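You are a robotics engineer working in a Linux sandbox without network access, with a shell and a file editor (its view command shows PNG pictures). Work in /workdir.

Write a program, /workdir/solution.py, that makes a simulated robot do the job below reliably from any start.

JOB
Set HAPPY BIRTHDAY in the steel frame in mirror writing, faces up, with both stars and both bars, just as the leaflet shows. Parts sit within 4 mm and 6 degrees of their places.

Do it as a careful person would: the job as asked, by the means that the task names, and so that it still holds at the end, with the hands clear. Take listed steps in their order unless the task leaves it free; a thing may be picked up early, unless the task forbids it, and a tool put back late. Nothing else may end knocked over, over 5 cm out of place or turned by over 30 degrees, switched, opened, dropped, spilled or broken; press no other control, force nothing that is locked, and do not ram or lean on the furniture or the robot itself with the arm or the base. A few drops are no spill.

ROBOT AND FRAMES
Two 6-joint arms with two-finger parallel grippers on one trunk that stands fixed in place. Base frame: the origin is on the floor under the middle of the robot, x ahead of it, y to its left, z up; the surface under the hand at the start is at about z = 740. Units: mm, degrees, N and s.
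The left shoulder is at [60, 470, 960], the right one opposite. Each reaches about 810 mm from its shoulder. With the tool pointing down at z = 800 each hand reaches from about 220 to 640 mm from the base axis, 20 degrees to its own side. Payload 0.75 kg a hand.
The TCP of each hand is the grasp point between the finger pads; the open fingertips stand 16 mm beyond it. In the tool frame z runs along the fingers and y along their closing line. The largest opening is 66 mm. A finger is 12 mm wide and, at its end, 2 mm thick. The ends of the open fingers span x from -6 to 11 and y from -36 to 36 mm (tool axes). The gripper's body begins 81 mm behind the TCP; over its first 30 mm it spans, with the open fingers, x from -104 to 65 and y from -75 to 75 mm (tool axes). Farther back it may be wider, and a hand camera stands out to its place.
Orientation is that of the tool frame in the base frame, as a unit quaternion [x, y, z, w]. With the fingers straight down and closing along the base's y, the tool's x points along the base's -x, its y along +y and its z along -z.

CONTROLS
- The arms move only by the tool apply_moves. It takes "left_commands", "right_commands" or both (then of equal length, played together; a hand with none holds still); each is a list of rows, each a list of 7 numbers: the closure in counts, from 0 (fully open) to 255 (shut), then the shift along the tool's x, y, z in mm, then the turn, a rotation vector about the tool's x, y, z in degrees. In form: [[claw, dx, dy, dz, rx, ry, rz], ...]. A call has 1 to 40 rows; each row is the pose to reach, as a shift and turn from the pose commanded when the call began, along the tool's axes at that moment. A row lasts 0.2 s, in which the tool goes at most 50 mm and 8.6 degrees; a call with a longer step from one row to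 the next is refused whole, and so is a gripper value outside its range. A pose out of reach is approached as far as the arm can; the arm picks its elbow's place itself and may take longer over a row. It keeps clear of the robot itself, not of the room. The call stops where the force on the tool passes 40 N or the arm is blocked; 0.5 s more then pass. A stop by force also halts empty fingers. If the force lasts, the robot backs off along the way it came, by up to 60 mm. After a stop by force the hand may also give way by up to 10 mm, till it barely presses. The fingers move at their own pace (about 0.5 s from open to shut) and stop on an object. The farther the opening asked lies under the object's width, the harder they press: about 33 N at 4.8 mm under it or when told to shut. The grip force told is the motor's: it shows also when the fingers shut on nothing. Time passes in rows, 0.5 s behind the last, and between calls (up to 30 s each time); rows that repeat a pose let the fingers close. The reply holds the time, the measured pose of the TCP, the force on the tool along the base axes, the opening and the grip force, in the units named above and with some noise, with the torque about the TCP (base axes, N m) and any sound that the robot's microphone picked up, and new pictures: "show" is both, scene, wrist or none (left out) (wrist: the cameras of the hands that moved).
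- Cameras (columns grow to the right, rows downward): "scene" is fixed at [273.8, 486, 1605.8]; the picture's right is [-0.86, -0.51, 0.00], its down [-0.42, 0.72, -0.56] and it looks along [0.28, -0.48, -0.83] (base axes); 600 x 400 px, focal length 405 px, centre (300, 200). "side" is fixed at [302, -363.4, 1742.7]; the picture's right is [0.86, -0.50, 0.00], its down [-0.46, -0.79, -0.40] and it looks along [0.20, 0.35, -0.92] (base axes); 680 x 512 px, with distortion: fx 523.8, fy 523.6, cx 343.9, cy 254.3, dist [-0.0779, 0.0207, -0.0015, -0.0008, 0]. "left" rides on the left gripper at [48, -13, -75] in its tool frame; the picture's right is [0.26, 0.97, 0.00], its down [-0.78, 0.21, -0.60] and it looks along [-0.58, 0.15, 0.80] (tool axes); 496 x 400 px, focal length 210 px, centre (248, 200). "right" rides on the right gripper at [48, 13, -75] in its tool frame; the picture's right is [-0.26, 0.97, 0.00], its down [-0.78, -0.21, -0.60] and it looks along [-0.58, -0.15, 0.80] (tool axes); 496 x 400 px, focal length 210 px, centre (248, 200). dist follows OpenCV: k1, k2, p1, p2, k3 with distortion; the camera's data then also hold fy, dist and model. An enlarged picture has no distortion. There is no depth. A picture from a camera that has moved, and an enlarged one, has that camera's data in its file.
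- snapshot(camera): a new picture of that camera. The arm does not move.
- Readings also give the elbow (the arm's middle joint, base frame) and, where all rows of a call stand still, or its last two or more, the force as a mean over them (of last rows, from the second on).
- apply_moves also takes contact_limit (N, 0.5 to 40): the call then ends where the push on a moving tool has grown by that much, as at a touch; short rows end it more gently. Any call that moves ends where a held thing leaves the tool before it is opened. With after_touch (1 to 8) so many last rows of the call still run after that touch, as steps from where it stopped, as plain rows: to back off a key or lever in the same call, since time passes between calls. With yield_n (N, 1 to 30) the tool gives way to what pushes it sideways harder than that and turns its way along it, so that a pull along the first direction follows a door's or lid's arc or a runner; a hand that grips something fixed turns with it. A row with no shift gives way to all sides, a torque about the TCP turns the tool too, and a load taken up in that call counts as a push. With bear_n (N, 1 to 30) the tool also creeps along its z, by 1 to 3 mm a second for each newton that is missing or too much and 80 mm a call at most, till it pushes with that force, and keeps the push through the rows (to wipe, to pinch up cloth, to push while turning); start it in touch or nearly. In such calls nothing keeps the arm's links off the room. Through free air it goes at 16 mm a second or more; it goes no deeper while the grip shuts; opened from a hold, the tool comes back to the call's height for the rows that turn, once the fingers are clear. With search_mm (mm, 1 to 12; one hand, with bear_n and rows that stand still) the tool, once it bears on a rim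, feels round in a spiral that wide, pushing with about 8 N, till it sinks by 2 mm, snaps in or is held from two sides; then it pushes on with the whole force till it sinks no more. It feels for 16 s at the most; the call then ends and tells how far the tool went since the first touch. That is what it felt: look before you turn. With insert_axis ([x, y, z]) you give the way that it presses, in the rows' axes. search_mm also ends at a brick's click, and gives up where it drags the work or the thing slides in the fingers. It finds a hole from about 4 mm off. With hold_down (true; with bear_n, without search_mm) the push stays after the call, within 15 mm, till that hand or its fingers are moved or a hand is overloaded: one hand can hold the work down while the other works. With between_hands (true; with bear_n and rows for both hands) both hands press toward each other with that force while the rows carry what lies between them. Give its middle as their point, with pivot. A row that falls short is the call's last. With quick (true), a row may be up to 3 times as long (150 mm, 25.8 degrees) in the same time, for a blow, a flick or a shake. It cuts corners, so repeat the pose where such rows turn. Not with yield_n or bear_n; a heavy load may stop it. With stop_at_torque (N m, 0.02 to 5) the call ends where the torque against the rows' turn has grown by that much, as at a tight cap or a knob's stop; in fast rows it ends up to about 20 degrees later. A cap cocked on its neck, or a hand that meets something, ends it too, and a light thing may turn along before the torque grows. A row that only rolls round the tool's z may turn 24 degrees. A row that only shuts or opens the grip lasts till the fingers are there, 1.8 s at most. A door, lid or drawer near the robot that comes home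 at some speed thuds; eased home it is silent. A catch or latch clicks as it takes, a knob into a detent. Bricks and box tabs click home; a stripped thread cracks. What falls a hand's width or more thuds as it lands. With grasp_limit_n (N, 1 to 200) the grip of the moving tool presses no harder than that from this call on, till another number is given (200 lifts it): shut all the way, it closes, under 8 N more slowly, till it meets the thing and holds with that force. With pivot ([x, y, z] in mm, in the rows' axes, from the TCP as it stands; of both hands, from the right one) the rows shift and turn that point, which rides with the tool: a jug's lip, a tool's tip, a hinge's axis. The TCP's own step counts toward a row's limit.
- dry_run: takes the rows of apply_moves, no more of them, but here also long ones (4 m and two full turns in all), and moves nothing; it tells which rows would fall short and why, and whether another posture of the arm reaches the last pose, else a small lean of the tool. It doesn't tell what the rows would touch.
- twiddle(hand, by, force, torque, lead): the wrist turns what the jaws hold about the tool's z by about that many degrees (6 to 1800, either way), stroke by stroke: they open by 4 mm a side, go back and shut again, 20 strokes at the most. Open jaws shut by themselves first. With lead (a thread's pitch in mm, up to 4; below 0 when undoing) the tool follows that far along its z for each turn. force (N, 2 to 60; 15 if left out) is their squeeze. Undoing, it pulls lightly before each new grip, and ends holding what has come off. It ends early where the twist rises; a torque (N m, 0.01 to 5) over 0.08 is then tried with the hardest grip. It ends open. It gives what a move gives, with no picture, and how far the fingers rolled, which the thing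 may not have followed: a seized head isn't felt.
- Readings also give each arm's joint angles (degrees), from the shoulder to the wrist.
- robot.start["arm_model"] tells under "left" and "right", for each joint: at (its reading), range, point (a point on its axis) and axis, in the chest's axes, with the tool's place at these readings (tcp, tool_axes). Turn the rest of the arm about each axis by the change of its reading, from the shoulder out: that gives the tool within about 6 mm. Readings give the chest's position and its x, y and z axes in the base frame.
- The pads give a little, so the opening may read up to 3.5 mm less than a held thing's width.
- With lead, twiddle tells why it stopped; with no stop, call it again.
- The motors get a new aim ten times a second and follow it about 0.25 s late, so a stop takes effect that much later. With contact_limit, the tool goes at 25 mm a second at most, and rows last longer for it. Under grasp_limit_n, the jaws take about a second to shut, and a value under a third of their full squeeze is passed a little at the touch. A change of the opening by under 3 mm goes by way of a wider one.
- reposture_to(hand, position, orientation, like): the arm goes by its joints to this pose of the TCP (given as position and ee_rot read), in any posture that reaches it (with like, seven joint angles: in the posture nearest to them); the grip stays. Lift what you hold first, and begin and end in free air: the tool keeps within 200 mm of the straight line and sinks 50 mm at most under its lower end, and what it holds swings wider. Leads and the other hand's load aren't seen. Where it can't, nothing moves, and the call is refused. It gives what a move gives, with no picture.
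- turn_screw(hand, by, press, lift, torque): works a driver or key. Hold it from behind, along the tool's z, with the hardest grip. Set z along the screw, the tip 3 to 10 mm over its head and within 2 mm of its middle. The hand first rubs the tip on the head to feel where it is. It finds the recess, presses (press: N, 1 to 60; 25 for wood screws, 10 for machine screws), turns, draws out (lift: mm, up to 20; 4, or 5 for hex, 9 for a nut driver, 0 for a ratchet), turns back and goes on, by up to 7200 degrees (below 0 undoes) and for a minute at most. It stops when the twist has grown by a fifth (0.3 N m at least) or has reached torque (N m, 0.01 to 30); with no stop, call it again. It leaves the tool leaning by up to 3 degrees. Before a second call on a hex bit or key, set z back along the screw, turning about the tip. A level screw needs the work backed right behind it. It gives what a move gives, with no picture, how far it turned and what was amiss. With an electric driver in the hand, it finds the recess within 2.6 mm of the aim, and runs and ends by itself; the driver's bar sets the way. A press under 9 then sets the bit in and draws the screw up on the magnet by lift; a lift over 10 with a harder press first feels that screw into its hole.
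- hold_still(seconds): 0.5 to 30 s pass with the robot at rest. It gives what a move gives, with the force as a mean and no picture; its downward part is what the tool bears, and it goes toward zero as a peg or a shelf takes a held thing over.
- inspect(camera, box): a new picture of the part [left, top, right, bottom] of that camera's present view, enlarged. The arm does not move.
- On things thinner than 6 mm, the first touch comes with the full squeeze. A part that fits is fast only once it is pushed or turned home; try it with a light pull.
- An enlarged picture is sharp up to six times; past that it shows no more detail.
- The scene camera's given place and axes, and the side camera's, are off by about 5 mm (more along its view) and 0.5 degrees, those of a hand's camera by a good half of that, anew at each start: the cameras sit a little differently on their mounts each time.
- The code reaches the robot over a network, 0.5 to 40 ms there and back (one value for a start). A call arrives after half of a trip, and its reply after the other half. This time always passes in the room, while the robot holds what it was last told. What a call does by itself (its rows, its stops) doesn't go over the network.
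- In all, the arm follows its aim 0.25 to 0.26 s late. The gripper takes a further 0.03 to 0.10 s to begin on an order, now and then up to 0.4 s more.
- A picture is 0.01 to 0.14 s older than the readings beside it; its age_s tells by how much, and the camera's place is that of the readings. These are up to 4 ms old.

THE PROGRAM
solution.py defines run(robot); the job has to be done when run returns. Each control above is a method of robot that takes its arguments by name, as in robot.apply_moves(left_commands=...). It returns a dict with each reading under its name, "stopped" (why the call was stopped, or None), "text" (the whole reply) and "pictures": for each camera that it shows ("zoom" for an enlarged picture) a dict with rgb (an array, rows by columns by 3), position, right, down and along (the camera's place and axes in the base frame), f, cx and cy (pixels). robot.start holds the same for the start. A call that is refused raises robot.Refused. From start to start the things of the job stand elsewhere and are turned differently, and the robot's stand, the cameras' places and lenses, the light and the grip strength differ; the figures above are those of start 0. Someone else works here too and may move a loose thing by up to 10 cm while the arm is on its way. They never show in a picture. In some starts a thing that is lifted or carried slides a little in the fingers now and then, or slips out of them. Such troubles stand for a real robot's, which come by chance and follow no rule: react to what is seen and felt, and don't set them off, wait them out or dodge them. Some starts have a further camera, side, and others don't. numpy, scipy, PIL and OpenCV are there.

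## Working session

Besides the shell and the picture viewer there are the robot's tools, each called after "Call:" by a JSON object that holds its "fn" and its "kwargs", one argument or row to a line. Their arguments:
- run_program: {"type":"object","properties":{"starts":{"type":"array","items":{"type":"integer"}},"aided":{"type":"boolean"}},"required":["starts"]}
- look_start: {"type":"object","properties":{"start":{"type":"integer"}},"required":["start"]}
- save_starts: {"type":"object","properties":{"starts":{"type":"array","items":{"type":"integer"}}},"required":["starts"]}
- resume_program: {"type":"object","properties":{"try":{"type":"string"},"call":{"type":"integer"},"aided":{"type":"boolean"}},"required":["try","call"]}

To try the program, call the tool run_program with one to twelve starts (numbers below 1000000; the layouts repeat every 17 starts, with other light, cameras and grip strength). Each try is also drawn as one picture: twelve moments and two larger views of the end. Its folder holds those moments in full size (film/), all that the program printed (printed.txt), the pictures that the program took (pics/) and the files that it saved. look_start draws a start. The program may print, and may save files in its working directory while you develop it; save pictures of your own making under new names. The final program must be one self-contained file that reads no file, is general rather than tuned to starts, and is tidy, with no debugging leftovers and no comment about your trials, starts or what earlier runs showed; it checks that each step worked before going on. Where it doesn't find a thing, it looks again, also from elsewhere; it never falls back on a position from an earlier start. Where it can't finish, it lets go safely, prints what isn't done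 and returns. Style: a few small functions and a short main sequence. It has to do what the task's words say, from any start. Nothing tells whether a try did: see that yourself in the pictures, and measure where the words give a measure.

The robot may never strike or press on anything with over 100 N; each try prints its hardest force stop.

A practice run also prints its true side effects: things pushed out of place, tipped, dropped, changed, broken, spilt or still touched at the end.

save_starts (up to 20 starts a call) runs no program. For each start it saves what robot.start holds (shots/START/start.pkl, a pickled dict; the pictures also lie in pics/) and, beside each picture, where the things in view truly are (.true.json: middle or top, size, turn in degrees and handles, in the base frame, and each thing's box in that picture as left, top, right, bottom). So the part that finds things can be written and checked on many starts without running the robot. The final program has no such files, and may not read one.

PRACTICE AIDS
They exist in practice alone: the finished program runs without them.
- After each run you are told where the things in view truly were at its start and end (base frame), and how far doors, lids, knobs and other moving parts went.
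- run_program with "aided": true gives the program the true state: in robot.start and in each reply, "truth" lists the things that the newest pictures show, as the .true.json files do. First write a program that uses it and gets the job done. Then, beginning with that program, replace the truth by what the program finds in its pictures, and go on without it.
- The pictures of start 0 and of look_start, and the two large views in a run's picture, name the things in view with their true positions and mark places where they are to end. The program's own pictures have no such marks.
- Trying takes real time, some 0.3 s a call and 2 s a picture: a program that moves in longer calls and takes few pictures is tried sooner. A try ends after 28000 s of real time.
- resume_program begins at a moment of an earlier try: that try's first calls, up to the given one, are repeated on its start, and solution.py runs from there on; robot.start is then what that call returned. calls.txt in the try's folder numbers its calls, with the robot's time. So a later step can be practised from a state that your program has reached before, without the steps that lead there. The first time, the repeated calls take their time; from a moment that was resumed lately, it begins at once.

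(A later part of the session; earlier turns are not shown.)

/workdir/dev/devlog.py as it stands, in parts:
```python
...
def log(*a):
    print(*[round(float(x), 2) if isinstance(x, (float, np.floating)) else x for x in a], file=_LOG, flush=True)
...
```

```bash
cd /workdir && cat > tmp/e.sh <<'E'
#!/bin/bash
# e.sh run start : near-row focused log
f=/workdir/runs/$1_start$2/log.txt
grep -v -e ' miss ' -e '\[ v[0-9]' -e ' read ' -e 'settled' -e ' align ' -e ' measure ' -e ' ends ' -e '^drag' -e '^grasp' $f | sed 's/  */ /g; s/\[ /[/g' | sed -E 's/^REVIEW .*brown/REVIEW ..brown/; s/^REVIEW (.*)\*\([^)]*\) B/REVIEW .. B/' | cut -c1-${W:-190}
E
chmod +x tmp/e.sh; tmp/e.sh 019 6 | sed -n '/gripped B/,$p' | head -90
```

```text
gripped B 24.4 [-0.23 0. -0.67 0.01 0.15 -0. ] t 320.5
 hover B [62.77 -7.65 41.15 0.92 1.14 0.41] F [-4.3 9.2 1.2] w 24.4
 steered B [62.66 -16.11 4.52 -0.41 0.5 -0.1 ] F [-2.6 5.4 1.6] w 24.4
 steered B [69.27 -13.96 5.31 -0.13 0.05 -0.37] F [-4.3 5.4 -0.7] w 24.7
REVIEW ..brown(1.0 -0.3 -0) B(-1.9 -2.0 -2) unseen [] t 342.0
gripped I 24.4 [0.08 0. -0.19 -0. 0.09 -0. ] t 349.7
 hover I [44.87 -10.1 37.53 -0.5 1.5 -0.48] F [-3.9 9.4 0.9] w 24.4
 steered I [47.54 -14.32 8.4 0.17 -0.15 0.09] F [0.1 -0.9 2.3] w 24.4
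 steered I [52.87 -11.85 4.88 0.04 0. -0.26] F [-5.4 10.3 0.4] w 24.4
REVIEW ..brown(1.0 -0.3 -0) B(-0.9 -1.9 0) I(-1.0 -1.7 -0) unseen [] t 366.5
gripped R 24.4 [-0.2 0. -0.55 0. 0.23 0. ] t 378.5
 hover R [35.37 -13.03 42.31 0.43 -0.38 -0.95] F [-3.2 -4.8 1.1] w 24.4
 steered R [29.99 -15.06 8.28 -0.02 0.37 0.15] F [1.6 1.1 2.4] w 24.4
 steered R [35.36 -12.51 5.65 -0.03 0.02 0.01] F [2.5 5.6 -3.3] w 24.4
REVIEW ..brown(1.0 -0.3 -0) B(-1.1 -2.3 1) I(-1.8 -2.1 -1) R(-3.3 -1.4 -1) unseen [] t 391.6
gripped T 24.5 [-0.24 0. -0.15 0. -0.05 -0. ] t 399.6
 hover T [13.58 -14.6 38.98 0.79 -1.08 -0.87] F [-1.3 -4.2 0.6] w 24.5
 steered T [8.27 -14.67 7. 0.06 0.29 -0.17] F [-0.5 0.8 2.6] w 24.5
 steered T [16.08 -12.73 3.87 -0.09 -0.12 0.36] F [3.3 5.3 -2.7] w 24.5
REVIEW ..brown(1.0 -0.3 -0) B(-1.3 -2.4 1) I(-2.1 -2.2 -0) R(-2.4 -1.4 -1) T(-2.9 -1.3 -1) unseen [] t 412.6
gripped H 24.3 [0.91 0. 0.54 -0. -0.06 0. ] t 422.1
 hover H [-11.8 -14.43 40.4 1.86 0.44 0.26] F [-3.8 6. 1.3] w 24.3
 steered H [-9.48 -12.71 5.63 0.2 -0.06 0.64] F [0.2 -1.5 1.9] w 24.3
 steered H [-1.5 -12.95 3.09 -0.24 0.29 -0.49] F [-5.7 10.7 2.8] w 24.3
REVIEW ..brown(1.0 -0.3 -0) B(0.7 -2.4 0) I(0.7 -2.2 -0) R(0.6 -2.5 0) T(0.4 -2.8 0) H(-0.6 -3.5 1) unseen [] t 436.4
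gripped D 23.9 [0.68 0. -0.88 -0. -0.18 -0. ] t 445.2
 hover D [-29.41 -15.97 36.43 -0.03 0.67 -0.08] F [-4.3 7.4 1.2] w 23.9
 steered D [-24.25 -11.63 14.48 0.6 -0.9 0.13] F [-0.1 3.5 14.3] w 23.9
 steered D [-19.47 -7.81 14.47 0.68 -0.82 0.05] F [-3.5 6.3 19.6] w 24.0
TROUBLE the D does not go in
 hover D [-1.72 -193.74 45.31 -0.84 -0.01 0.2 ] F [4. -2.8 -2.5] w 24.0
 steered D [-4.4 -193.68 -6.91 0.26 -0.1 -0.05] F [-0.2 -1.9 2. ] w 24.0
REVIEW ..brown(1.0 -0.3 -0) B(0.7 -2.5 0) I(0.7 -2.6 -0) R(0.8 -3.0 -0) T(0.6 -3.1 -0) H(0.6 -3.5 -0) unseen [] t 469.6
gripped D 24.5 [-0.17 0. 0.47 0. -0.29 0. ] t 476.6
 hover D [-27.43 -14.21 35.46 -0.31 0.42 0.43] F [-3.7 6. 1. ] w 24.5
 steered D [-27. -16.36 3.97 -0.2 0.35 0.28] F [-1.2 2. 1. ] w 24.5
 steered D [-22.66 -12.76 4.17 0.01 -0.21 -0.2 ] F [-4.4 5.5 1.4] w 24.5
REVIEW ..brown(1.0 -0.3 -0) B(0.6 -2.5 1) I(0.7 -2.6 0) R(0.8 -2.9 -0) T(0.6 -3.1 -0) H(0.5 -3.5 -0) D(-1.5 -3.0 0) unseen [] t 488.9
gripped A 24.4 [0.43 0. 0.46 0. 0.28 -0. ] t 497.1
 hover A [-51.36 -18.43 39.99 0.75 1.8 -0.19] F [-3.2 5.9 1.2] w 24.4
 steered A [-48.42 -14.89 5.46 -0.13 -0.18 -0.04] F [-1.2 -0.6 1.4] w 24.4
 steered A [-43.27 -12.44 5.38 -0.07 0.24 -0.19] F [-3.8 6. 1.5] w 24.4
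REVIEW ..brown(1.0 -0.3 -0) B(0.7 -2.5 0) I(0.8 -2.6 0) R(0.9 -2.9 -0) T(0.7 -3.1 -0) H(0.6 -3.5 -0) D(-1.3 -3.0 1) A(-1.5 -3.5 1) unseen [] t 510.5
gripped Y 24.4 [1.32 0. -0.95 0. -0.17 0. ] t 521.5
 hover Y [-63.85 -23.55 41.89 -3.39 -6.94 0.47] F [-3.3 -7.1 0.5] w 24.4
 steered Y [-74. -13.95 19.04 0.54 0.91 -0.12] F [0.2 2.9 7.9] w 24.4
 slid Y [-65.82 -15.53 19.51 0.65 1.41 -0.22] F [3.2 7. -0.2] w 24.4
 slid Y [-66.16 -14.85 18.63 0.8 1.51 0.17] F [-3.4 -4.5 11.6] w 24.4
 slid Y [-62.93 -15.06 19.2 0.48 1.32 0.14] F [4.3 8.4 -1.6] w 24.4
 slid Y [-63.57 -14.37 19.25 0.76 1.67 0.01] F [-1.4 -0.3 9.4] w 24.4
 slid Y [-60.56 -16.18 20.54 0.5 1.57 -0.12] F [4.4 12.6 -2.6] w 24.4
 slid Y [-61.51 -14.48 19.32 1.12 2.11 -0.13] F [-0.3 1.2 8.6] w 24.4
TROUBLE the Y does not go in
 hover Y [-59.65 -181.61 47.09 -0.07 -1.21 -8.41] F [4.9 3.6 -2.5] w 24.5
 steered Y [-71.59 -182.14 -5.19 0.24 0.33 -6.49] F [-0.2 -0.1 4.3] w 24.5
REVIEW ..brown(1.0 -0.3 -0) B(0.7 -4.2 0) I(0.0 -3.8 -0) R(-0.0 -3.4 -1) T(-0.5 -3.5 -0) H(0.6 -3.5 -0) D(-1.3 -3.0 1) A(-1.5 -3.5 1) unseen ['H', 'H', 'D', 'A'] t 561.4
MISSING H [360.08 -88. 750. 0. 0. -98.17]
MISSING H [320.68 -39.28 750. 0. 0. -98.42]
MISSING D [324.26 -17.11 750. 0. 0. -97.25]
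MISSING A [326.6 2.97 750. 0. 0. -97.11]
TROUBLE the H was not found
TROUBLE the H was not found
TROUBLE the H was not found
TROUBLE the H was not found
TROUBLE the H was not found
THE END
```

```bash
cd /workdir && for s in 15 17 18; do echo "=== $s"; tmp/e.sh 019 $s | sed -n '/gripped B/,$p' | head -$([ $s = 15 ] && echo 100 || echo 75); done
```

```text
=== 15
gripped B 24.1 [0.14 0. -0.02 0.01 0.34 -0. ] t 315.3
 hover B [62.94 -17.31 35.23 -0.18 0.67 1.06] F [-4. 9.1 1.3] w 24.1
 steered B [64.91 -16.38 5.42 0.06 -0.07 -0.16] F [-3.7 9.2 1.5] w 24.1
 steered B [68.33 -13.41 3.46 -0.04 0.16 -0.18] F [-4. 5. 0.1] w 24.1
REVIEW ..brown(1.2 -0.5 0) B(-0.6 -6.8 -1) unseen [] t 341.8
gripped I 24.2 [0.15 0. -0.31 0. 0.25 -0. ] t 351.1
 hover I [46.86 -18.79 28.31 -1.26 1.47 0.03] F [-4.3 8.1 2.1] w 24.2
 steered I [54.01 -12.46 15.82 0.76 -1.17 0.32] F [1.6 -2.8 12.1] w 24.2
 steered I [56.82 -9.47 15.85 0.55 -0.93 0.04] F [-4.2 13.1 20. ] w 24.2
TROUBLE the I does not go in
 hover I [-14.68 -177.25 49.93 1.18 -0.64 4.24] F [4.6 -2.7 -2.2] w 24.2
 steered I [-13.89 -189.28 -5.87 0.16 0.05 3.61] F [-0.2 -0.6 4.1] w 24.2
REVIEW ..brown(1.2 -0.5 0) B(0.8 -5.5 0) unseen [] t 380.9
gripped I 24.1 [-0.45 0. -0.27 -0. 0.05 -0. ] t 390.9
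 hover I [47.63 -16.65 33.59 -0.21 0.92 0.28] F [1.2 -3.8 -2.4] w 24.1
 steered I [49.88 -14.71 6.41 -0.03 0.11 -0.19] F [-1. 2. 2.3] w 24.1
 steered I [53.1 -12.53 6.27 0.09 -0.13 -0.26] F [-5.1 8.3 1.8] w 24.1
REVIEW ..brown(1.2 -0.5 0) B(0.7 -4.8 0) I(-0.6 -1.6 0) unseen [] t 405.1
gripped R 24.1 [-0.46 0. 0.02 0. 0.12 -0. ] t 417.0
 hover R [31.91 -14.26 40.31 -0.27 -0.88 -0.43] F [-2.6 -4.5 0.9] w 24.1
 steered R [32.32 -15.02 6.1 0.03 0.28 -0.26] F [-0.1 1.6 2.3] w 24.1
 steered R [35.99 -13.79 5.16 -0.06 -0.22 0.01] F [-6.2 -0.6 -2.8] w 24.1
REVIEW ..brown(1.2 -0.5 0) B(0.7 -5.4 1) I(0.1 -2.1 0) R(-0.0 -11.7 0) unseen [] t 436.4
gripped R 24.2 [-0.32 0. 0.88 0. 0.21 -0. ] t 442.0
 hover R [31.76 -14.63 41.33 -0.04 -1.32 -0.4 ] F [-3.8 -4.3 1. ] w 24.2
 steered R [33.01 -15.53 3.06 0.08 -0.17 -0.29] F [0.3 1.2 3.5] w 24.2
 steered R [35.49 -14.44 1.49 -0.14 0.15 0.4 ] F [-4.2 7.1 -0.8] w 24.2
REVIEW ..brown(1.2 -0.5 0) B(0.4 -8.5 -0) I(-0.1 -4.9 -1) R(-0.8 -10.8 -0) unseen [] t 458.5
gripped R 24.3 [-1.1 0. 1.13 -0. 0.09 -0. ] t 463.8
 hover R [33.87 -13.7 41.2 0.4 -1.48 -0.33] F [-2.3 -4.5 0.6] w 24.3
 steered R [31.85 -14.8 2.21 0.16 -0.03 -0.31] F [1.6 0.7 1.5] w 24.3
 steered R [35.27 -15. 1.79 -0.04 -0.19 0.39] F [-9.2 0.1 3.6] w 24.3
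REVIEW ..brown(1.2 -0.5 0) B(0.7 -8.1 0) I(0.1 -8.6 -1) R(-0.4 -14.3 2) unseen [] t 480.3
gripped R 24.7 [-0.17 0. 1.12 0. 0.09 -0. ] t 486.0
 hover R [30.79 -17.01 41.74 0.53 -1.63 1.45] F [-3.3 -4.1 1.2] w 24.7
 steered R [25.54 -12.96 10.86 0.53 1.3 0.02] F [-7. -6.1 29.1] w 24.6
 steered R [24.98 -10.88 10.65 0.96 1.89 0.19] F [-2.8 5.6 26.1] w 24.4
TROUBLE the R does not go in
 hover R [32.67 -193.68 42.96 -1.28 -4.4 -14.51] F [-4.3 1.2 0.6] w 24.4
 steered R [9.98 -186.11 -5.84 -0.16 0.4 -11.29] F [-1.7 -1. 10.7] w 24.3
REVIEW ..brown(1.2 -0.5 0) B(0.7 -7.6 0) I(-0.3 -7.5 0) unseen [] t 510.4
gripped R 24.3 [0.65 0. -0.12 0. 0.22 -0. ] t 517.3
 hover R [35.57 -13.11 39.37 0.03 -0.34 0.02] F [-3. -4. 1.1] w 24.3
 steered R [32.34 -15.57 6.51 0.01 -0.01 -0.07] F [0.3 0.8 3. ] w 24.3
 steered R [35.88 -13.18 5.71 0.34 -0.08 0.46] F [-5.7 -2.2 0.7] w 24.3
REVIEW ..brown(1.2 -0.5 0) B(0.7 -7.7 1) I(0.1 -7.0 -0) R(-0.0 -9.6 0) unseen [] t 538.2
gripped T 24.1 [-0.62 0. 0.6 -0. -0.09 0. ] t 548.7
 hover T [14.62 -14.8 37.91 0.08 -0.41 0.04] F [-1.5 -4.1 1.6] w 24.1
 steered T [13.71 -15.36 5.83 -0.12 -0.02 -0.59] F [-0.9 1.2 2. ] w 24.1
 steered T [16.66 -13.42 4.34 -0.02 -0.01 0.05] F [-6.1 -2.4 -0.4] w 24.1
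REVIEW ..brown(1.2 -0.5 0) B(0.7 -7.8 1) I(0.1 -7.0 -0) R(0.1 -9.6 -0) T(-0.2 -8.2 -0) unseen [] t 567.1
gripped H 24.1 [0.01 0. -0.79 0. 0.12 0. ] t 579.2
 hover H [-9.2 -20.53 28.4 -0.05 1.71 0. ] F [-2.6 7.3 0.9] w 24.1
 steered H [-6.31 -16.01 5.3 -0.14 -0.02 0.04] F [-3.4 6.5 1.6] w 24.1
 steered H [-3.27 -12.46 4.64 0.09 0.25 -0. ] F [-5.5 8.8 3.1] w 24.1
REVIEW ..brown(1.2 -0.5 0) B(0.8 -7.6 1) I(0.8 -6.9 0) R(0.9 -9.5 -0) T(0.6 -8.2 0) H(-1.2 -1.3 0) unseen [] t 593.2
gripped D 24.5 [-0.02 0. -0.73 0. -0.12 -0. ] t 606.3
 hover D [-29.94 -21.31 28.75 -1.06 1.8 0.63] F [-4.1 7. 1.5] w 24.2
 steered D [-26.26 -16.1 7.63 -0.05 -0.17 -0.07] F [0.2 -0.9 2. ] w 24.2
 steered D [-22.21 -11.87 4.57 0.01 0.09 -0.13] F [-3.3 8.1 3.8] w 24.2
REVIEW ..brown(1.2 -0.5 0) B(0.7 -7.4 1) I(0.7 -6.8 0) R(0.8 -9.4 -0) T(0.6 -8.1 0) H(-0.9 -2.2 0) D(-1.0 -2.2 1) unseen [] t 621.4
gripped A 24.3 [-0.52 0. 0.19 -0. -0.02 -0. ] t 636.1
 hover A [-52.14 -22.34 36.18 -0.18 2.4 0.32] F [-3.1 5.2 1.1] w 24.3
 steered A [-47.82 -15.1 5.86 -0.1 -0.07 0.21] F [-0.4 -0.4 2.3] w 24.3
 steered A [-42.78 -13.6 4.4 -0.27 0.16 -0.46] F [-3.2 -0.8 -3.7] w 24.3
REVIEW ..brown(1.2 -0.5 0) B(0.9 -7.5 1) I(0.9 -6.8 0) R(0.9 -9.5 -0) T(0.7 -8.1 0) H(0.6 -2.4 -0) D(0.6 -2.5 0) A(-0.7 -4.2 0) unseen [] t 657.6
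gripped Y 24.2 [0.01 0. -0.59 0. -0.17 0. ] t 668.6
 hover Y [-66.06 -22.58 41.06 -0.76 -1.76 1.47] F [-2.6 -6.3 1.5] w 24.2
 steered Y [-69.6 -16.64 15.11 0.1 -0.27 0.12] F [0.2 -0.4 3.1] w 24.2
 slid Y [-63.01 -16.97 14.39 0.18 0.47 0.33] F [4.2 8.7 -3. ] w 24.2
 slid Y [-63.56 -16.41 9.53 0.38 0.89 0.2 ] F [0.8 3.8 4.1] w 24.2
 steered Y [-66.02 -13.78 6.04 -0.04 0.06 0.38] F [-1.6 4.9 0.5] w 24.2
REVIEW ..brown(1.2 -0.5 0) B(0.5 -7.9 1) I(0.0 -7.1 -0) R(-0.0 -9.5 -1) T(-0.3 -7.9 -0) H(-0.4 -2.0 -1) D(-0.4 -1.8 -0) A(-0.4 -3.0 -0) Y(-1.3 -10.1 -0) unseen [] t 693.4
gripped Y 24.2 [0. 0. 0.71 -0. 0.08 0. ] t 708.9
refound frame [318.98 -63.21 750. 0. 0. -98.01]
refound frame [319.18 -63.21 750. 0. 0. -98.04]
TROUBLE the left hand does not see the frame
 hover Y [-11.42 -183.9 54.58 0.46 0.39 3.88] F [4. -3.8 -3.6] w 24.2
 steered Y [-13.15 -189.36 -5.6 0.11 -0.16 3.48] F [1.5 1.2 13. ] w 24.1
REVIEW ..brown(1.2 -0.5 0) B(0.6 -7.7 1) I(-0.0 -7.2 0) R(-0.1 -10.1 0) T(-0.5 -9.2 1) H(-1.8 -9.5 1) D(-3.6 -10.2 0) A(-10.9 -11.3 5) unseen [] t 740.9
gripped A 24.4 [-1.18 0. 1.6 0. 0.14 -0. ] t 753.6
 hover A [-168.2 -160.12 41.66 -0.7 -2.01 -10.78] F [3.6 3.7 -2.4] w 24.4
 steered A [-166.9 -153.21 -7.72 -0.23 0.01 -10.51] F [0.3 0.3 1.8] w 24.4
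REVIEW ..brown(1.2 -0.5 0) B(0.5 -7.4 1) I(-0.2 -10.5 1) R(-0.2 -10.4 1) T(-0.9 -11.1 2) H(-1.4 -12.8 3) D(-2.7 -13.6 4) unseen [] t 764.6
gripped D 24.3 [-0.09 0. 0.95 -0. -0.08 -0. ] t 770.3
 hover D [23.56 -190.68 46.02 -3.4 -1.12 -12.83] F [-5.1 0.4 0.6] w 24.3
 steered D [8.77 -186.27 -6.57 -0.21 0.35 -10.77] F [1.1 -0.3 3.1] w 24.3
REVIEW ..brown(1.2 -0.5 0) B(0.8 -7.8 1) I(0.6 -11.0 1) R(0.7 -10.8 1) T(0.3 -11.5 2) H(0.3 -13.0 2) unseen [] t 786.0
gripped H 24.1 [0.37 0. -0.08 -0. -0.31 -0. ] t 796.6
 hover H [-119.05 -220.91 48.43 0.46 -1.19 -10.8 ] F [2.2 3.1 -3.1] w 24.1
 steered H [-119.4 -223.93 -6.03 -0.23 0.3 -11.15] F [0. 2.1 2.9] w 24.1
REVIEW ..brown(1.2 -0.5 0) B(0.8 -9.4 1) I(-0.1 -12.6 0) R(-0.4 -11.8 0) T(-3.9 -7.5 2) unseen [] t 808.1
refound frame [321.77 -63.67 750. 0. 0. -98.32]
MISSING T [302.05 -74.59 750. 0. 0. -96.02]
TROUBLE the T is not where it was
REVIEW ..brown(1.2 -0.5 0) B(0.9 -10.3 1) I(0.1 -13.4 -0) R(-0.2 -12.6 -0) unseen [] t 816.8
MISSING T [296.71 -73.61 750. 0. 0. -96.02]
TROUBLE the T is not where it was
REVIEW ..brown(1.2 -0.5 0) B(0.6 -9.3 1) I(-0.2 -12.5 -0) R(-0.5 -11.7 0) unseen [] t 823.9
MISSING T [297.08 -74.06 750. 0. 0. -96.02]
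=== 17
gripped B 24.0 [-0.59 0. -0.97 0. -0.02 0. ] t 361.2
 hover B [61.89 -17.43 40.75 0.6 0.9 -0.23] F [-3.6 7.8 1. ] w 24.0
 steered B [64.66 -14.92 8.84 -0.14 -0.09 0.23] F [0.2 -0.5 1.8] w 24.0
 steered B [68.45 -12.45 5.58 0. 0.17 -0.16] F [-0.2 0.6 -3.9] w 24.0
REVIEW ..brown(0.6 -0.1 -0) B(-0.8 -5.4 0) unseen [] t 383.2
gripped I 24.2 [-1.11 0. -0.76 0. 0.01 0. ] t 392.9
 hover I [43.69 -14.28 36.56 -0.08 2.14 -0.02] F [-4.1 7.5 0. ] w 24.2
 steered I [48.55 -14.3 5.79 -0.02 0.01 0.19] F [1.5 -1.6 2. ] w 24.2
 steered I [53.39 -11.62 4.03 -0.2 -0.16 0.25] F [0.7 -5.6 -3.4] w 24.2
REVIEW ..brown(0.6 -0.1 -0) B(-0.3 -5.5 0) I(-0.9 -7.3 1) unseen [] t 407.3
gripped R 24.3 [-0.74 0. 0.8 -0. 0.28 -0. ] t 417.1
 hover R [29.81 -12.26 44.35 0.82 -0.78 1.16] F [-3.3 -5.4 1.6] w 24.3
 steered R [31.9 -13.57 7.33 0.18 -0.07 0.14] F [-0.1 -0.1 2.3] w 24.3
 steered R [35.48 -12.36 3.43 0.05 0.18 -0.16] F [1.7 2.6 1.3] w 24.3
REVIEW ..brown(0.6 -0.1 -0) B(0.2 -5.4 1) I(-0.2 -7.4 0) R(-0.3 -2.7 -0) unseen [] t 431.8
gripped T 24.3 [-0.83 0. -0.72 0. 0.17 0. ] t 439.9
 hover T [15.09 -10.54 44.26 0.96 -0.41 0.34] F [-4.4 -6.1 1.6] w 24.3
 steered T [13.51 -15.5 7.35 -0.08 -0.25 -0.08] F [-0.4 -0.1 2.7] w 24.3
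 steered T [15.82 -10.79 5.74 0.18 0.16 0.14] F [3.9 5.7 -1.6] w 24.3
REVIEW ..brown(0.6 -0.1 -0) B(0.3 -5.5 1) I(-0.1 -7.5 -0) R(-0.3 -2.7 -0) T(-1.0 -0.9 -1) unseen [] t 454.8
gripped H 24.1 [0.03 0. 0.95 0. -0.01 -0. ] t 467.3
 hover H [-11.84 -16.49 35.78 0.71 1.33 -0.16] F [-2.2 4.9 0.6] w 24.1
 steered H [-6.66 -13.55 6.57 -0.01 -0.06 0.44] F [1.4 -0.7 2.9] w 24.1
 steered H [-3.51 -11.26 2.74 -0.05 0.04 0.19] F [-4.2 6.5 0.8] w 24.1
REVIEW ..brown(0.6 -0.1 -0) B(-0.1 -5.6 1) I(-0.2 -7.5 -0) R(-0.3 -2.7 -0) T(-1.1 -1.0 -1) H(-1.7 -1.0 0) unseen [] t 479.2
gripped D 24.2 [-0.45 0. -0.7 0. -0.05 -0. ] t 487.6
 hover D [-30.66 -8.99 38.01 0.41 0.27 -0.17] F [-3.1 5.8 0.8] w 24.2
 steered D [-27.63 -16.17 6.44 0.21 0.11 0.13] F [0.3 -1.8 2.4] w 24.2
 steered D [-23.2 -12.36 4.31 -0.48 0.06 -0.29] F [-4.7 3. 1.4] w 24.2
REVIEW ..brown(0.6 -0.1 -0) B(0.0 -5.6 1) I(-0.1 -7.5 0) R(-0.3 -2.7 -0) T(-0.9 -0.9 -1) H(-1.2 -1.1 -0) D(-1.5 -7.7 -1) unseen [] t 502.3
gripped A 24.1 [0.69 0. 0.26 0. -0.16 -0. ] t 511.9
 hover A [-51.75 -8.79 39.38 0.64 1.95 -0.24] F [4.8 -4.8 -2.2] w 24.1
 steered A [-49.27 -15.94 6.51 -0.04 0.25 0.03] F [-2.8 5.4 2.5] w 24.1
 steered A [-43.76 -12.24 5.95 0.16 0.09 -0.27] F [-3.1 4.5 1.4] w 24.1
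REVIEW ..brown(0.6 -0.1 -0) B(0.1 -5.5 1) I(-0.1 -7.4 0) R(-0.2 -2.7 -0) T(-0.8 -0.9 -1) H(-1.1 -1.0 -0) D(-1.2 -7.6 -1) A(-1.2 -2.3 -0) unseen [] t 525.3
gripped Y 24.2 [-0.86 0. -0.83 0. 0.01 0. ] t 537.0
 hover Y [-73.23 -5.34 46.25 1.51 -0.24 0.06] F [-6.5 -10.2 0.5] w 24.2
 steered Y [-71.05 -14.19 15.74 0.29 0.3 0.18] F [6.8 9. -1.6] w 24.2
 slid Y [-62.6 -20.12 14.34 0.03 0.55 0.15] F [5.8 12.3 -3.6] w 24.2
 slid Y [-63.53 -20.63 10.04 -0.24 0.79 0.03] F [-0.6 2.1 2.4] w 24.2
 slid Y [-61.45 -22.1 16.24 -0.21 0.95 0.28] F [5.5 15.1 -2.4] w 24.2
 slid Y [-61.94 -23.18 10.84 -0.14 0.86 0.18] F [-1.4 3.2 2.9] w 24.2
 slid Y [-61.21 -23.93 18.45 0.03 1.19 0.26] F [5.1 15.8 -2.8] w 24.2
 slid Y [-61.56 -23.67 13.95 0.15 1.42 0.58] F [-0.1 7.3 2.5] w 24.2
TROUBLE the Y does not go in
 hover Y [-151.11 -191.71 48.44 -0.32 -0.3 -4.1 ] F [5.6 3.5 -2.4] w 24.2
 steered Y [-150.31 -187.78 -6.36 -0.36 -0.06 -3.68] F [-2. -0.6 3. ] w 24.2
REVIEW ..brown(0.6 -0.1 -0) B(0.1 -5.8 1) I(-0.9 -9.5 1) R(-1.0 -6.3 1) T(-1.8 -5.7 1) H(-4.6 -6.1 2) D(-5.6 -14.3 1) A(-20.2 -8.1 -0) unseen [] t 569.4
gripped A 24.4 [0.17 0. 0.08 0. -0.13 0. ] t 581.3
 hover A [48.82 -188.06 46.51 -0.98 -0.26 0.84] F [4.3 -2.9 -2.5] w 24.6
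 steered A [29.73 -190.05 -6.54 0.03 -0.25 1.8 ] F [1.5 -1.4 2. ] w 24.6
REVIEW ..brown(0.6 -0.1 -0) B(-0.5 -6.1 1) I(-1.0 -9.6 1) R(-1.2 -6.4 1) T(-2.1 -6.5 -0) H(-5.0 -7.1 1) D(-5.7 -14.4 1) unseen [] t 592.5
gripped D 24.1 [0.8 0. 0.12 -0. -0.07 0. ] t 599.4
 hover D [-30.99 -15.61 40.45 -0.72 -0.02 -0.41] F [-4.9 5.2 1.5] w 24.1
 steered D [-32.12 -14.7 2.21 0.2 -0.05 0.04] F [0.5 -1.3 2. ] w 24.1
 steered D [-23.1 -12.87 1.74 -0.28 0.13 0.06] F [-3.9 4.4 0.7] w 24.1
REVIEW ..brown(0.6 -0.1 -0) B(-0.2 -6.2 0) I(-0.3 -9.7 0) R(-0.3 -6.4 -0) T(-0.5 -6.5 -0) H(-0.6 -7.2 0) D(-0.5 -2.5 0) unseen [] t 612.4
gripped A 24.2 [0.2 0. 1.16 -0. 0.17 -0. ] t 621.5
 hover A [-52.04 -13.28 37.96 0.1 1.7 -0.15] F [-3.2 5.9 1.8] w 24.2
 steered A [-47.18 -16.03 3.37 -0.19 0.16 -0.22] F [-0.8 0.8 2.8] w 24.2
 steered A [-42.61 -13.06 4.62 -0.12 -0.08 -0.22] F [-5.3 6.2 1.2] w 24.2
REVIEW ..brown(0.6 -0.1 -0) B(-0.1 -6.2 0) I(-0.2 -9.6 -0) R(-0.2 -6.2 -1) T(-0.5 -6.2 -0) H(-0.6 -6.7 -0) D(-0.6 -1.8 -0) A(-1.1 -2.8 -1) unseen [] t 632.8
MISSING Y [369.4 -210.13 740. 0. 0. -90.02]
TROUBLE the Y is not where it was
REVIEW ..brown(0.6 -0.1 -0) B(0.3 -6.2 1) I(-0.1 -9.8 -0) R(-0.1 -6.4 -1) T(-0.4 -6.3 -0) H(-0.6 -6.9 -0) D(-0.6 -2.0 -0) A(-1.1 -2.8 -1) unseen [] t 642.1
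MISSING Y [447.33 -172.22 740. 0. 0. -90.02]
TROUBLE the Y is not where it was
REVIEW ..brown(0.6 -0.1 -0) B(0.7 -5.9 1) I(0.3 -9.4 -0) R(0.5 -6.1 -1) T(0.3 -6.1 -0) H(0.2 -6.7 -0) D(0.2 -1.9 -0) A(-0.4 -2.7 -1) unseen [] t 654.9
MISSING Y [421.9 -203.46 740. 0. 0. -90.02]
TROUBLE the Y is not where it was
REVIEW ..brown(0.6 -0.1 -0) B(0.6 -6.1 1) I(0.2 -9.6 -0) R(0.3 -6.3 -1) T(0.1 -6.3 -0) H(0.0 -6.9 -0) D(-0.1 -2.0 -0) A(-0.7 -2.9 -0) unseen [] t 664.2
MISSING Y [447.33 -172.22 740. 0. 0. -90.02]
TROUBLE the Y is not where it was
REVIEW ..brown(0.6 -0.1 -0) B(0.5 -6.1 1) I(0.2 -9.6 -0) R(0.3 -6.3 -1) T(0.2 -6.3 -0) H(0.1 -6.9 -0) D(0.1 -2.1 -0) A(-0.5 -3.0 -1) unseen [] t 673.4
MISSING Y [421.9 -203.46 740. 0. 0. -90.02]
=== 18
gripped B 24.7 [0.58 0. 0.01 0. -0.28 0. ] t 333.2
 hover B [64.71 -12.1 46.03 0.83 -0.39 0.26] F [-3.5 10.2 -0.1] w 24.7
 steered B [65.24 -16.42 6.6 0.11 -0.36 0.08] F [0.6 -1.3 2.1] w 24.7
 steered B [68.91 -13.27 2.7 0.04 0.03 -0.19] F [1.8 -9. -0.7] w 24.8
REVIEW ..brown(0.2 -0.4 0) B(-0.7 -4.5 -0) unseen [] t 354.3
gripped I 24.3 [0.25 0. 1.12 0. -0.01 -0. ] t 361.8
 hover I [45.39 -11.12 41.73 0.39 1.19 0.07] F [-4.6 8.8 1.1] w 24.3
 steered I [49.74 -15.42 7.17 0.11 -0.23 0.02] F [0.1 -0.4 2. ] w 24.3
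 steered I [53.5 -12.13 3.09 -0.22 0.07 -0.1 ] F [-3.6 8.6 2.3] w 24.3
REVIEW ..brown(0.2 -0.4 0) B(-0.6 -4.4 -0) I(-1.0 -0.6 0) unseen [] t 375.4
gripped R 24.3 [-0.86 0. 0.13 -0. 0.49 -0. ] t 388.4
 hover R [32.46 -17.03 41.31 0.62 -0.13 0.15] F [-2.2 -5. 1. ] w 24.3
 steered R [31.66 -14.73 3.8 0.15 0.08 -0.1 ] F [0.3 0.4 1.3] w 24.3
 steered R [35.17 -12.69 3.1 -0.17 0.23 0.03] F [2.7 4.8 -3.4] w 24.3
REVIEW ..brown(0.2 -0.4 0) B(-0.4 -4.8 -0) I(-1.3 -1.0 0) R(-3.7 -1.3 0) unseen [] t 401.9
gripped T 24.4 [-0.21 0. 0. -0. -0.1 0. ] t 410.0
 hover T [8.75 -16.48 39.7 0.42 -0.38 0.07] F [-2.1 -5.3 1.2] w 24.4
 steered T [9.69 -15.57 4.9 -0.16 -0.01 0.24] F [-0.2 0.7 2.2] w 24.4
 steered T [16.61 -14.31 4.1 -0.05 -0.09 0.38] F [-7.2 -1.9 2.4] w 24.3
REVIEW ..brown(0.2 -0.4 0) B(-0.0 -5.0 -0) I(-0.6 -2.0 -1) R(-0.6 -2.2 -2) T(-1.1 -4.1 -0) unseen [] t 428.9
gripped H 24.3 [0.84 0. 1.08 0. -0.05 -0. ] t 439.6
 hover H [-11.49 -15.27 40.03 1.24 0.98 0.09] F [-3.3 6.3 0.9] w 24.3
 steered H [-6.84 -14.42 4.8 -0. 0.06 0.14] F [0.2 -0.1 1.4] w 24.3
 steered H [-3.04 -12.37 3.45 -0.19 0.28 -0.38] F [-4. 6.4 1.5] w 24.3
REVIEW ..brown(0.2 -0.4 0) B(-0.2 -4.8 -0) I(-0.3 -1.9 -1) R(-0.2 -2.1 -2) T(-0.7 -4.0 -0) H(-1.2 -1.0 0) unseen [] t 452.7
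gripped D 24.5 [0.68 0. -0.25 0. 0.04 -0. ] t 462.6
 hover D [-30. -10.24 44.33 0.82 0.04 0.33] F [-3.9 6. 1.6] w 24.5
 steered D [-26.84 -15.63 6.51 0.31 0.06 -0.15] F [-0.3 -1. 2.3] w 24.5
 steered D [-23.08 -11.87 3.87 0.14 0.22 -0.25] F [-2.4 5.6 1.8] w 24.5
REVIEW ..brown(0.2 -0.4 0) B(-0.2 -4.8 -1) I(-0.2 -1.9 -1) R(-0.1 -2.1 -2) T(-0.6 -4.0 -0) H(-1.1 -1.1 0) D(-1.3 -1.1 -0) unseen [] t 476.4
gripped A 24.3 [1.31 0. -0.16 0. -0.18 -0. ] t 485.3
 hover A [-50.03 -10.68 46.9 1.43 1.32 0.38] F [-3.4 6.7 0.1] w 24.3
 steered A [-48.76 -15.21 7.35 0.09 0.06 0.16] F [1.4 0.3 2.1] w 24.3
 steered A [-42.51 -12.53 5.41 -0.09 -0.21 -0.12] F [-3. 3.9 1.2] w 24.3
REVIEW ..brown(0.2 -0.4 0) B(0.1 -4.8 0) I(0.2 -1.8 -0) R(0.3 -2.2 -0) T(0.1 -4.2 -0) H(0.0 -1.1 0) D(0.0 -0.9 0) A(-0.0 -1.5 0) unseen [] t 501.6
gripped Y 24.6 [0.98 0. -0.98 -0. -0.12 0. ] t 513.2
 hover Y [-67.03 -20.06 40.39 -3.72 -6.03 0.95] F [-3.2 -7.5 0.1] w 24.6
 steered Y [-69.49 -16.13 16.01 -0.05 0.1 0.17] F [-3.2 -6.2 3.1] w 24.6
 slid Y [-62.46 -15.25 14.96 0.22 0.46 0.04] F [3.9 10.4 -2.9] w 24.6
 slid Y [-63.17 -14.84 13.01 0.39 0.88 -0.15] F [0.3 3.2 3.4] w 24.6
 slid Y [-60.84 -15.71 17.91 0.31 0.95 -0.13] F [4. 10.8 -2.3] w 24.6
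 slid Y [-61.5 -15.78 13.96 0.37 1.37 -0.06] F [0.3 5.3 1.6] w 24.6
 slid Y [-60.47 -16.88 20.81 0.4 1.79 -0.14] F [4.4 12.6 -2.8] w 24.6
 slid Y [-60.1 -18.08 16.89 0.45 1.54 0.34] F [0.6 7. 2.5] w 24.6
TROUBLE the Y does not go in
 hover Y [-91.64 -203.91 48.37 0.35 0. 12.11] F [4.9 2.6 -2.7] w 24.6
 steered Y [-92.08 -207.09 -6.35 -0.06 -0.01 12.52] F [-3.2 -1.7 2. ] w 24.6
REVIEW ..brown(0.2 -0.4 0) B(-2.1 -5.3 1) I(-5.1 -2.5 1) R(0.3 -2.2 -0) T(0.1 -4.2 -0) H(0.0 -1.1 0) D(0.0 -0.9 0) A(-0.0 -1.5 0) unseen ['R', 'T', 'H', 'D', 'A'] t 552.2
MISSING R [301.22 -61.43 750. 0. 0. -99.57]
MISSING T [302.37 -41.79 750. 0. 0. -99.2 ]
MISSING H [308.41 -23.53 750. 0. 0. -99.17]
MISSING D [311.87 -3.25 750. 0. 0. -99.19]
MISSING A [314.52 16.69 750. 0. 0. -98.7 ]
TROUBLE the H was not found
TROUBLE the H was not found
TROUBLE the H was not found
TROUBLE the H was not found
TROUBLE the H was not found
THE END
```

```bash
cd /workdir && echo "--- 15 I"; sed -n '/gripped I/,/TROUBLE/p' runs/019_start15/log.txt | head -24 | sed 's/  */ /g' | cut -c1-200; echo "--- 6 D"; sed -n '/gripped D/,/TROUBLE/p' runs/019_start6/log.txt | head -20| sed 's/  */ /g' | cut -c1-200; echo "--- 15 R"; sed -n '/gripped R/,/REVIEW/p' runs/019_start15/log.txt | grep -v measure | head -22 | sed 's/  */ /g'| cut -c1-200; awk '$1>424 && $1<436' runs/019_start15/calls.log | sed 's/  */ /g'; echo "--- 18 Y";  awk '$1>513 && $1<545' runs/019_start18/calls.log | sed 's/  */ /g'
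```

```text
--- 15 I
gripped I 24.2 [ 0.15 0. -0.31 0. 0.25 -0. ] t 351.1
 left miss [ -6.02 4.1 -12.09 1.33 0.63 -0.51] dq [-0.32 0.7 0.79 -0.02 0.04 0.2 ] way [-1. 1. -1. 1. 1. -1.] t 354.6
 measure I [-0.14 0.47 0.83 -0.1 0.05 0.3 ] 0.98 0.9
 align left frame [ 9.15 -2.59 -0.44 0.18 -0.05 2.75] 0.94
 [ v033_fram ]
 hover I [ 46.86 -18.79 28.31 -1.26 1.47 0.03] F [-4.3 8.1 2.1] w 24.2
 left miss [ 1.26 2. -6. 0.41 0.59 0.49] dq [ 0.27 0.63 -0.08 -0.33 0.06 -0.11] way [ 1. -1. 1. -1. -1. 1.] t 356.1
 left miss [-1.44 1.4 -4.4 0.52 0.24 -0.36] dq [-0.03 0.41 -0.04 -0.03 0.28 0.27] way [-1. -1. 1. 1. -1. 1.] t 357.2
 left miss [-0.89 1.74 -3.02 0.44 0.14 -0.35] dq [0.02 0.2 0.12 0. 0.24 0.32] way [ 1. -1. 1. 1. -1. -1.] t 358.4
 left miss [ 1.54 -0.94 2.78 -0.35 -0.44 0.03] dq [ 0.02 -0.26 0. 0.23 -0.28 -0.02] way [ 1. -1. -1. 1. -1. -1.] t 359.5
 settled 4 [-1.75 0.96 -2.86 0.33 0.44 -0.05]
 left miss [ 1. -1.08 9.5 -0.75 -0.26 0.19] dq [ 0.06 -1.15 0.5 -0.14 -0.16 -0.02] way [-1. 1. 1. -1. -1. 1.] t 361.3
 left miss [ 1.86 -4.4 9.15 -1.03 -0.23 -0.09] dq [ 0.06 -0.46 -0.71 -0.34 0.24 0.25] way [-1. 1. -1. 1. 1. 1.] t 362.5
 left miss [ 2.06 -5. 8.85 -1.29 -0.53 0.33] dq [-0.05 -0.59 -0.32 -0.17 -0.55 -0.15] way [-1. 1. 1. 1. -1. -1.] t 363.6
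 settled 2 [-2.23 5.22 -9.11 1.27 0.59 -0.33]
 steered I [ 54.01 -12.46 15.82 0.76 -1.17 0.32] F [ 1.6 -2.8 12.1] w 24.2
 left miss [ 0.17 -2.32 10.25 -0.92 0.01 -0.12] dq [ 0.06 -1. 0.12 -0.6 0.17 0.42] way [ 1. 1. -1. 1. 1. -1.] t 365.0
 left miss [ 0.77 -3.22 10.25 -1.02 -0.22 -0.07] dq [ 0.02 -0.9 -0.06 -0.4 0.01 0.28] way [-1. 1. -1. 1. -1. -1.] t 366.1
 left miss [ 1.33 -3.41 9.96 -1.03 -0.37 0.04] dq [ 0. -0.84 -0.1 -0.21 -0.12 0.1 ] way [-1. 1. 1. 1. -1. -1.] t 367.3
 settled 2 [ -1.55 3.5 -10.15 1. 0.41 -0.05]
 steered I [56.82 -9.47 15.85 0.55 -0.93 0.04] F [-4.2 13.1 20. ] w 24.2
TROUBLE the I does not go in
gripped I 24.1 [-0.45 0. -0.27 -0. 0.05 -0. ] t 390.9
 left miss [ -8.13 4.87 -11.85 1.47 0.95 -0.69] dq [-0.39 0.55 1.02 -0.29 0.27 0.36] way [-1. 1. -1. 1. 1. -1.] t 394.3
--- 6 D
gripped D 23.9 [ 0.68 0. -0.88 -0. -0.18 -0. ] t 445.2
 left miss [ 0.9 3.66 -2.94 0.52 -0.7 -0.42] dq [ 0. -0.18 0.85 0.89 -0.61 0.15] way [-1. 1. -1. 1. 1. -1.] t 448.8
 measure D [-0.12 0.3 0.35 -0.45 -0.13 0.02] 0.97 0.86
 align left frame [-3.87 6.9 -1.18 -1.19 -0.4 4.23] 0.97
 [ v041_fram ]
 hover D [-29.41 -15.97 36.43 -0.03 0.67 -0.08] F [-4.3 7.4 1.2] w 23.9
 left miss [ 1.34 1.11 -1.46 0.42 -0.12 0.24] dq [ 0.05 0.22 -0.2 0.48 0.18 -0.47] way [ 1. 1. 1. -1. -1. 1.] t 450.4
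 settled 1 [-1.39 -1.17 1.52 -0.42 0.09 -0.25]
 left miss [ 3.17 -2.33 8.31 -0.54 -0.57 0.46] dq [ 0.05 -0.68 -0.39 0.37 0.21 -0.65] way [-1. 1. 1. -1. -1. 1.] t 451.7
 left miss [ 3.14 -2.59 8.01 -0.79 -0.51 0.05] dq [ 0.13 -0.66 -0.33 -0. 0.07 0.07] way [-1. 1. 1. -1. -1. 1.] t 452.7
 left miss [ 2.95 -3.08 7.61 -1. -0.4 0.13] dq [ 0.16 -0.62 -0.27 -0.31 -0.13 0.21] way [-1. 1. 1. -1. -1. -1.] t 453.8
 settled 2 [-3.04 3.27 -7.71 0.97 0.47 -0.14]
 steered D [-24.25 -11.63 14.48 0.6 -0.9 0.13] F [-0.1 3.5 14.3] w 23.9
 left miss [ 2.39 -2.95 8.91 -0.68 -0.32 -0.3 ] dq [ 0.1 -0.61 -0.63 -0.12 0.56 0.36] way [-1. 1. -1. 1. 1. -1.] t 455.2
 left miss [ 2.89 -3.45 8.51 -0.95 -0.53 -0.26] dq [ 0.1 -0.63 -0.44 -0.16 0.07 0.45] way [-1. 1. 1. 1. -1. -1.] t 456.4
 left miss [ 3.09 -3.45 8.61 -0.95 -0.49 0.06] dq [ 0.11 -0.64 -0.44 -0.13 0.04 0.12] way [-1. 1. 1. 1. -1. -1.] t 457.3
 settled 2 [-3.19 3.61 -8.7 0.91 0.56 -0.06]
 steered D [-19.47 -7.81 14.47 0.68 -0.82 0.05] F [-3.5 6.3 19.6] w 24.0
TROUBLE the D does not go in
gripped D 24.5 [-0.17 0. 0.47 0. -0.29 0. ] t 476.6
--- 15 R
gripped R 24.1 [-0.46 0. 0.02 0. 0.12 -0. ] t 417.0
 right miss [-1.17 2.99 1.4 0. 0.13 0.15] dq [ 0.31 0.11 -0.57 0.05 0.52 0.17] way [ 1. 1. -1. -1. -1. 1.] t 421.2
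 align right frame [ 8.89 -2.09 4.77 4.11 1.75 -2.52] 0.97
 [ v039_fram ]
 hover R [ 31.91 -14.26 40.31 -0.27 -0.88 -0.43] F [-2.6 -4.5 0.9] w 24.1
 right miss [-0.34 1.03 0.98 0.13 0.09 -0.21] dq [ 0.08 -0.06 -0.13 0.12 0.12 0.22] way [ 1. 1. 1. 1. -1. -1.] t 422.7
 settled 1 [ 0.19 -0.97 -0.99 -0.12 -0.1 0.23]
 right miss [ 0.46 -0.79 -0.18 0.28 -0.08 -0.26] dq [-0.13 -0.12 0.36 0.23 -0.51 -0.1 ] way [-1. 1. 1. 1. -1. -1.] t 424.0
 settled 0 [-0.46 0.69 0.15 -0.27 0.07 0.26]
 steered R [ 32.32 -15.02 6.1 0.03 0.28 -0.26] F [-0.1 1.6 2.3] w 24.1
 right miss [-2.06 1.31 -0.53 0.29 0.02 0.25] dq [ 0.24 0. 0.21 0.46 -0.42 -0.4 ] way [-1. 1. 1. 1. 1. -1.] t 425.4
 right miss [-2.26 0.81 -0.41 -0.13 -0.09 0.64] dq [ 0.34 0.02 0.06 -0.16 -0.01 -0.18] way [-1. 1. -1. -1. 1. 1.] t 426.5
 right miss [-2.11 0.24 -0.49 -0.29 0.31 0.19] dq [ 0.21 0.09 -0.11 0.08 0.44 0. ] way [-1. -1. -1. 1. 1. 1.] t 427.6
 right miss [-2.1 0.25 -0.38 -0.2 0.4 0.04] dq [ 0.16 0.07 -0.09 0.29 0.42 -0.06] way [-1. -1. 1. -1. -1. 1.] t 428.8
 right miss [-2.2 -0.15 -0.78 -0.06 0.04 0.33] dq [ 0.22 -0.03 0.27 0.08 -0.16 -0.19] way [-1. -1. 1. -1. -1. 1.] t 429.7
 right miss [-2.25 -0.02 -0.9 -0.32 -0.15 0.05] dq [ 0.41 0.02 0.17 -0.73 -0.07 0.92] way [-1. -1. -1. -1. 1. 1.] t 430.9
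 right miss [-2.12 0.52 -0.18 -0.22 0.09 0. ] dq [ 0.32 0. -0.01 -0.28 0.2 0.56] way [-1. -1. -1. 1. 1. -1.] t 432.0
 settled 5 [ 2.13 -0.5 0.12 0.21 -0.09 -0.01]
 steered R [ 35.99 -13.79 5.16 -0.06 -0.22 0.01] F [-6.2 -0.6 -2.8] w 24.1
 right miss [11.9 -3.6 0.4 0.33 -0.28 -0.61] dq [-1.61 0.31 -0.6 0.32 -0.06 -1.26] way [-1. -1. -1. -1. 1. 1.] t 434.9
 right miss [ 3.14 -2.29 -0.5 -0.22 -0.26 -0.41] dq [-0.32 0.03 0.04 -0.49 -0.07 0.35] way [ 1. -1. -1. -1. 1. 1.] t 436.4
 align right frame [ 6.32 0.83 6.69 4.1 1.79 -1.83] 0.94
425.4 right cmd [ 298.87 -102.11 778.9 ] off [-5.37 2.21 -3.4 -0.04 0.3 0.43] F [0.4 3.3 3.2] w 24.1
426.5 right cmd [303.69 -98.83 782.45] off [-10.39 -1.57 -6.85 -0.82 0.68 1.14] F [-3.4 -2.2 0.4] w 24.1
427.6 right cmd [307.06 -96.31 791.91] off [-13.56 -4.59 -16.21 -2.09 1.56 1.28] F [-3.2 1.4 -3.8] w 24.1
428.8 right cmd [ 306.15 -100.64 789.06] off [-12.65 -0.26 -13.26 -1.65 1.69 1.14] F [-1.8 5.2 -2. ] w 24.1
429.7 right cmd [ 307.61 -100.85 789.36] off [-14.21 -0.45 -13.96 -1.66 1.6 1.45] F [-2.7 4.7 -1.2] w 24.1
430.9 right cmd [311.87 -96.9 793.37] off [-18.47 -4.2 -17.87 -2.42 1.75 1.38] F [-5.5 -0.1 -2.9] w 24.1
432.0 right cmd [313.2 -96.8 793.95] off [-19.7 -3.8 -17.85 -2.59 1.85 1.22] F [-6.2 -0.6 -2.8] w 24.1
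433.1 right cmd [313.2 -96.8 793.95] off [-15. -3.9 -15.85 -2.25 1.84 1.15] F [-5.7 -0.6 -0.9] w 34.0
434.9 right cmd [316.85 -98.2 826.25] off [ -6.75 -6.1 -17.75 -2.12 1.63 0.76] F [ 0.2 -0.8 -3.8] w 33.6
--- 18 Y
513.2 right cmd [ 524.19 -341.22 786.44] off [ -6.09 -0.68 -15.24 -0.37 1.8 0.24] F [ 7.4 2.2 -0.5] w 24.6
517.2 right cmd [311.35 46.47 820.03] off [ -2.25 -6.37 -12.03 -1.5 0.8 0.4 ] F [-3.2 -7.5 0.1] w 24.6
519.1 right cmd [312.94 45.26 814.92] off [ -1.14 -6.56 -22.02 -2.18 1.05 0.11] F [ 3.9 7.4 -2.4] w 24.6
520.5 right cmd [311.38 43.32 791.14] off [ 0.32 -3.32 -6.04 -0.59 0.48 -0.43] F [0.4 0.4 2.2] w 24.6
521.6 right cmd [313.5 46.2 792.59] off [-2. -6.5 -9.59 -1.07 0.9 -0.28] F [-3.2 -6.2 3.1] w 24.6
523.4 right cmd [316.85 33.51 798.27] off [ -5.75 -1.01 -16.37 -1.28 0.75 0.39] F [ 3.9 10.4 -2.9] w 24.6
525.0 right cmd [315.38 30.73 780.98] off [-3.88 2.27 -1.08 0.11 -0.01 0.22] F [0.3 3.2 3.4] w 24.6
526.5 right cmd [315.69 29.18 797.93] off [ -5.39 1.62 -13.13 -0.64 0.5 0.19] F [ 4. 10.8 -2.3] w 24.6
528.1 right cmd [314.52 26.9 780.94] off [-4.22 4.4 -0.14 0.6 -0.07 0.29] F [0.3 5.3 1.6] w 24.6
529.6 right cmd [315.01 25.26 797.82] off [ -6.01 5.04 -10.22 0.17 0.28 0.19] F [ 4.4 12.6 -2.8] w 24.6
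531.2 right cmd [313.82 22.97 780.9 ] off [-6.02 7.23 2.8 0.75 -0.15 0.69] F [0.6 7. 2.5] w 24.6
534.2 right cmd [ 373.37 -215.33 827.71] off [ -3.37 -2.37 -10.91 -0.99 1.06 -0. ] F [ 4.9 2.6 -2.7] w 24.6
535.8 right cmd [ 366.59 -213.08 792.68] off [ 0.21 -3.02 -2.58 -0.29 0.27 -0.51] F [ 1.7 -0.6 2.5] w 24.6
537.4 right cmd [ 373.75 -213.16 766.95] off [-6.55 -3.44 -4.85 -0.72 1.02 0.15] F [-3.2 -1.7 2. ] w 24.6
539.1 right cmd [ 373.75 -213.16 766.95] off [-6.25 -3.74 -4.95 -0.81 0.91 0.3 ] F [ 0.9 0.2 -0.5] w 33.7
540.9 right cmd [ 375.92 -212.2 805.27] off [ -8.82 -5. -12.57 -1.35 1.81 0.25] F [-0.7 -0.4 -3. ] w 33.7
543.3 right cmd [325.69 -27.83 870.14] off [-1.99 -5.57 -9.34 -1.01 0.82 -0.08] F [-3.1 -5.5 0.4] w 65.5
```

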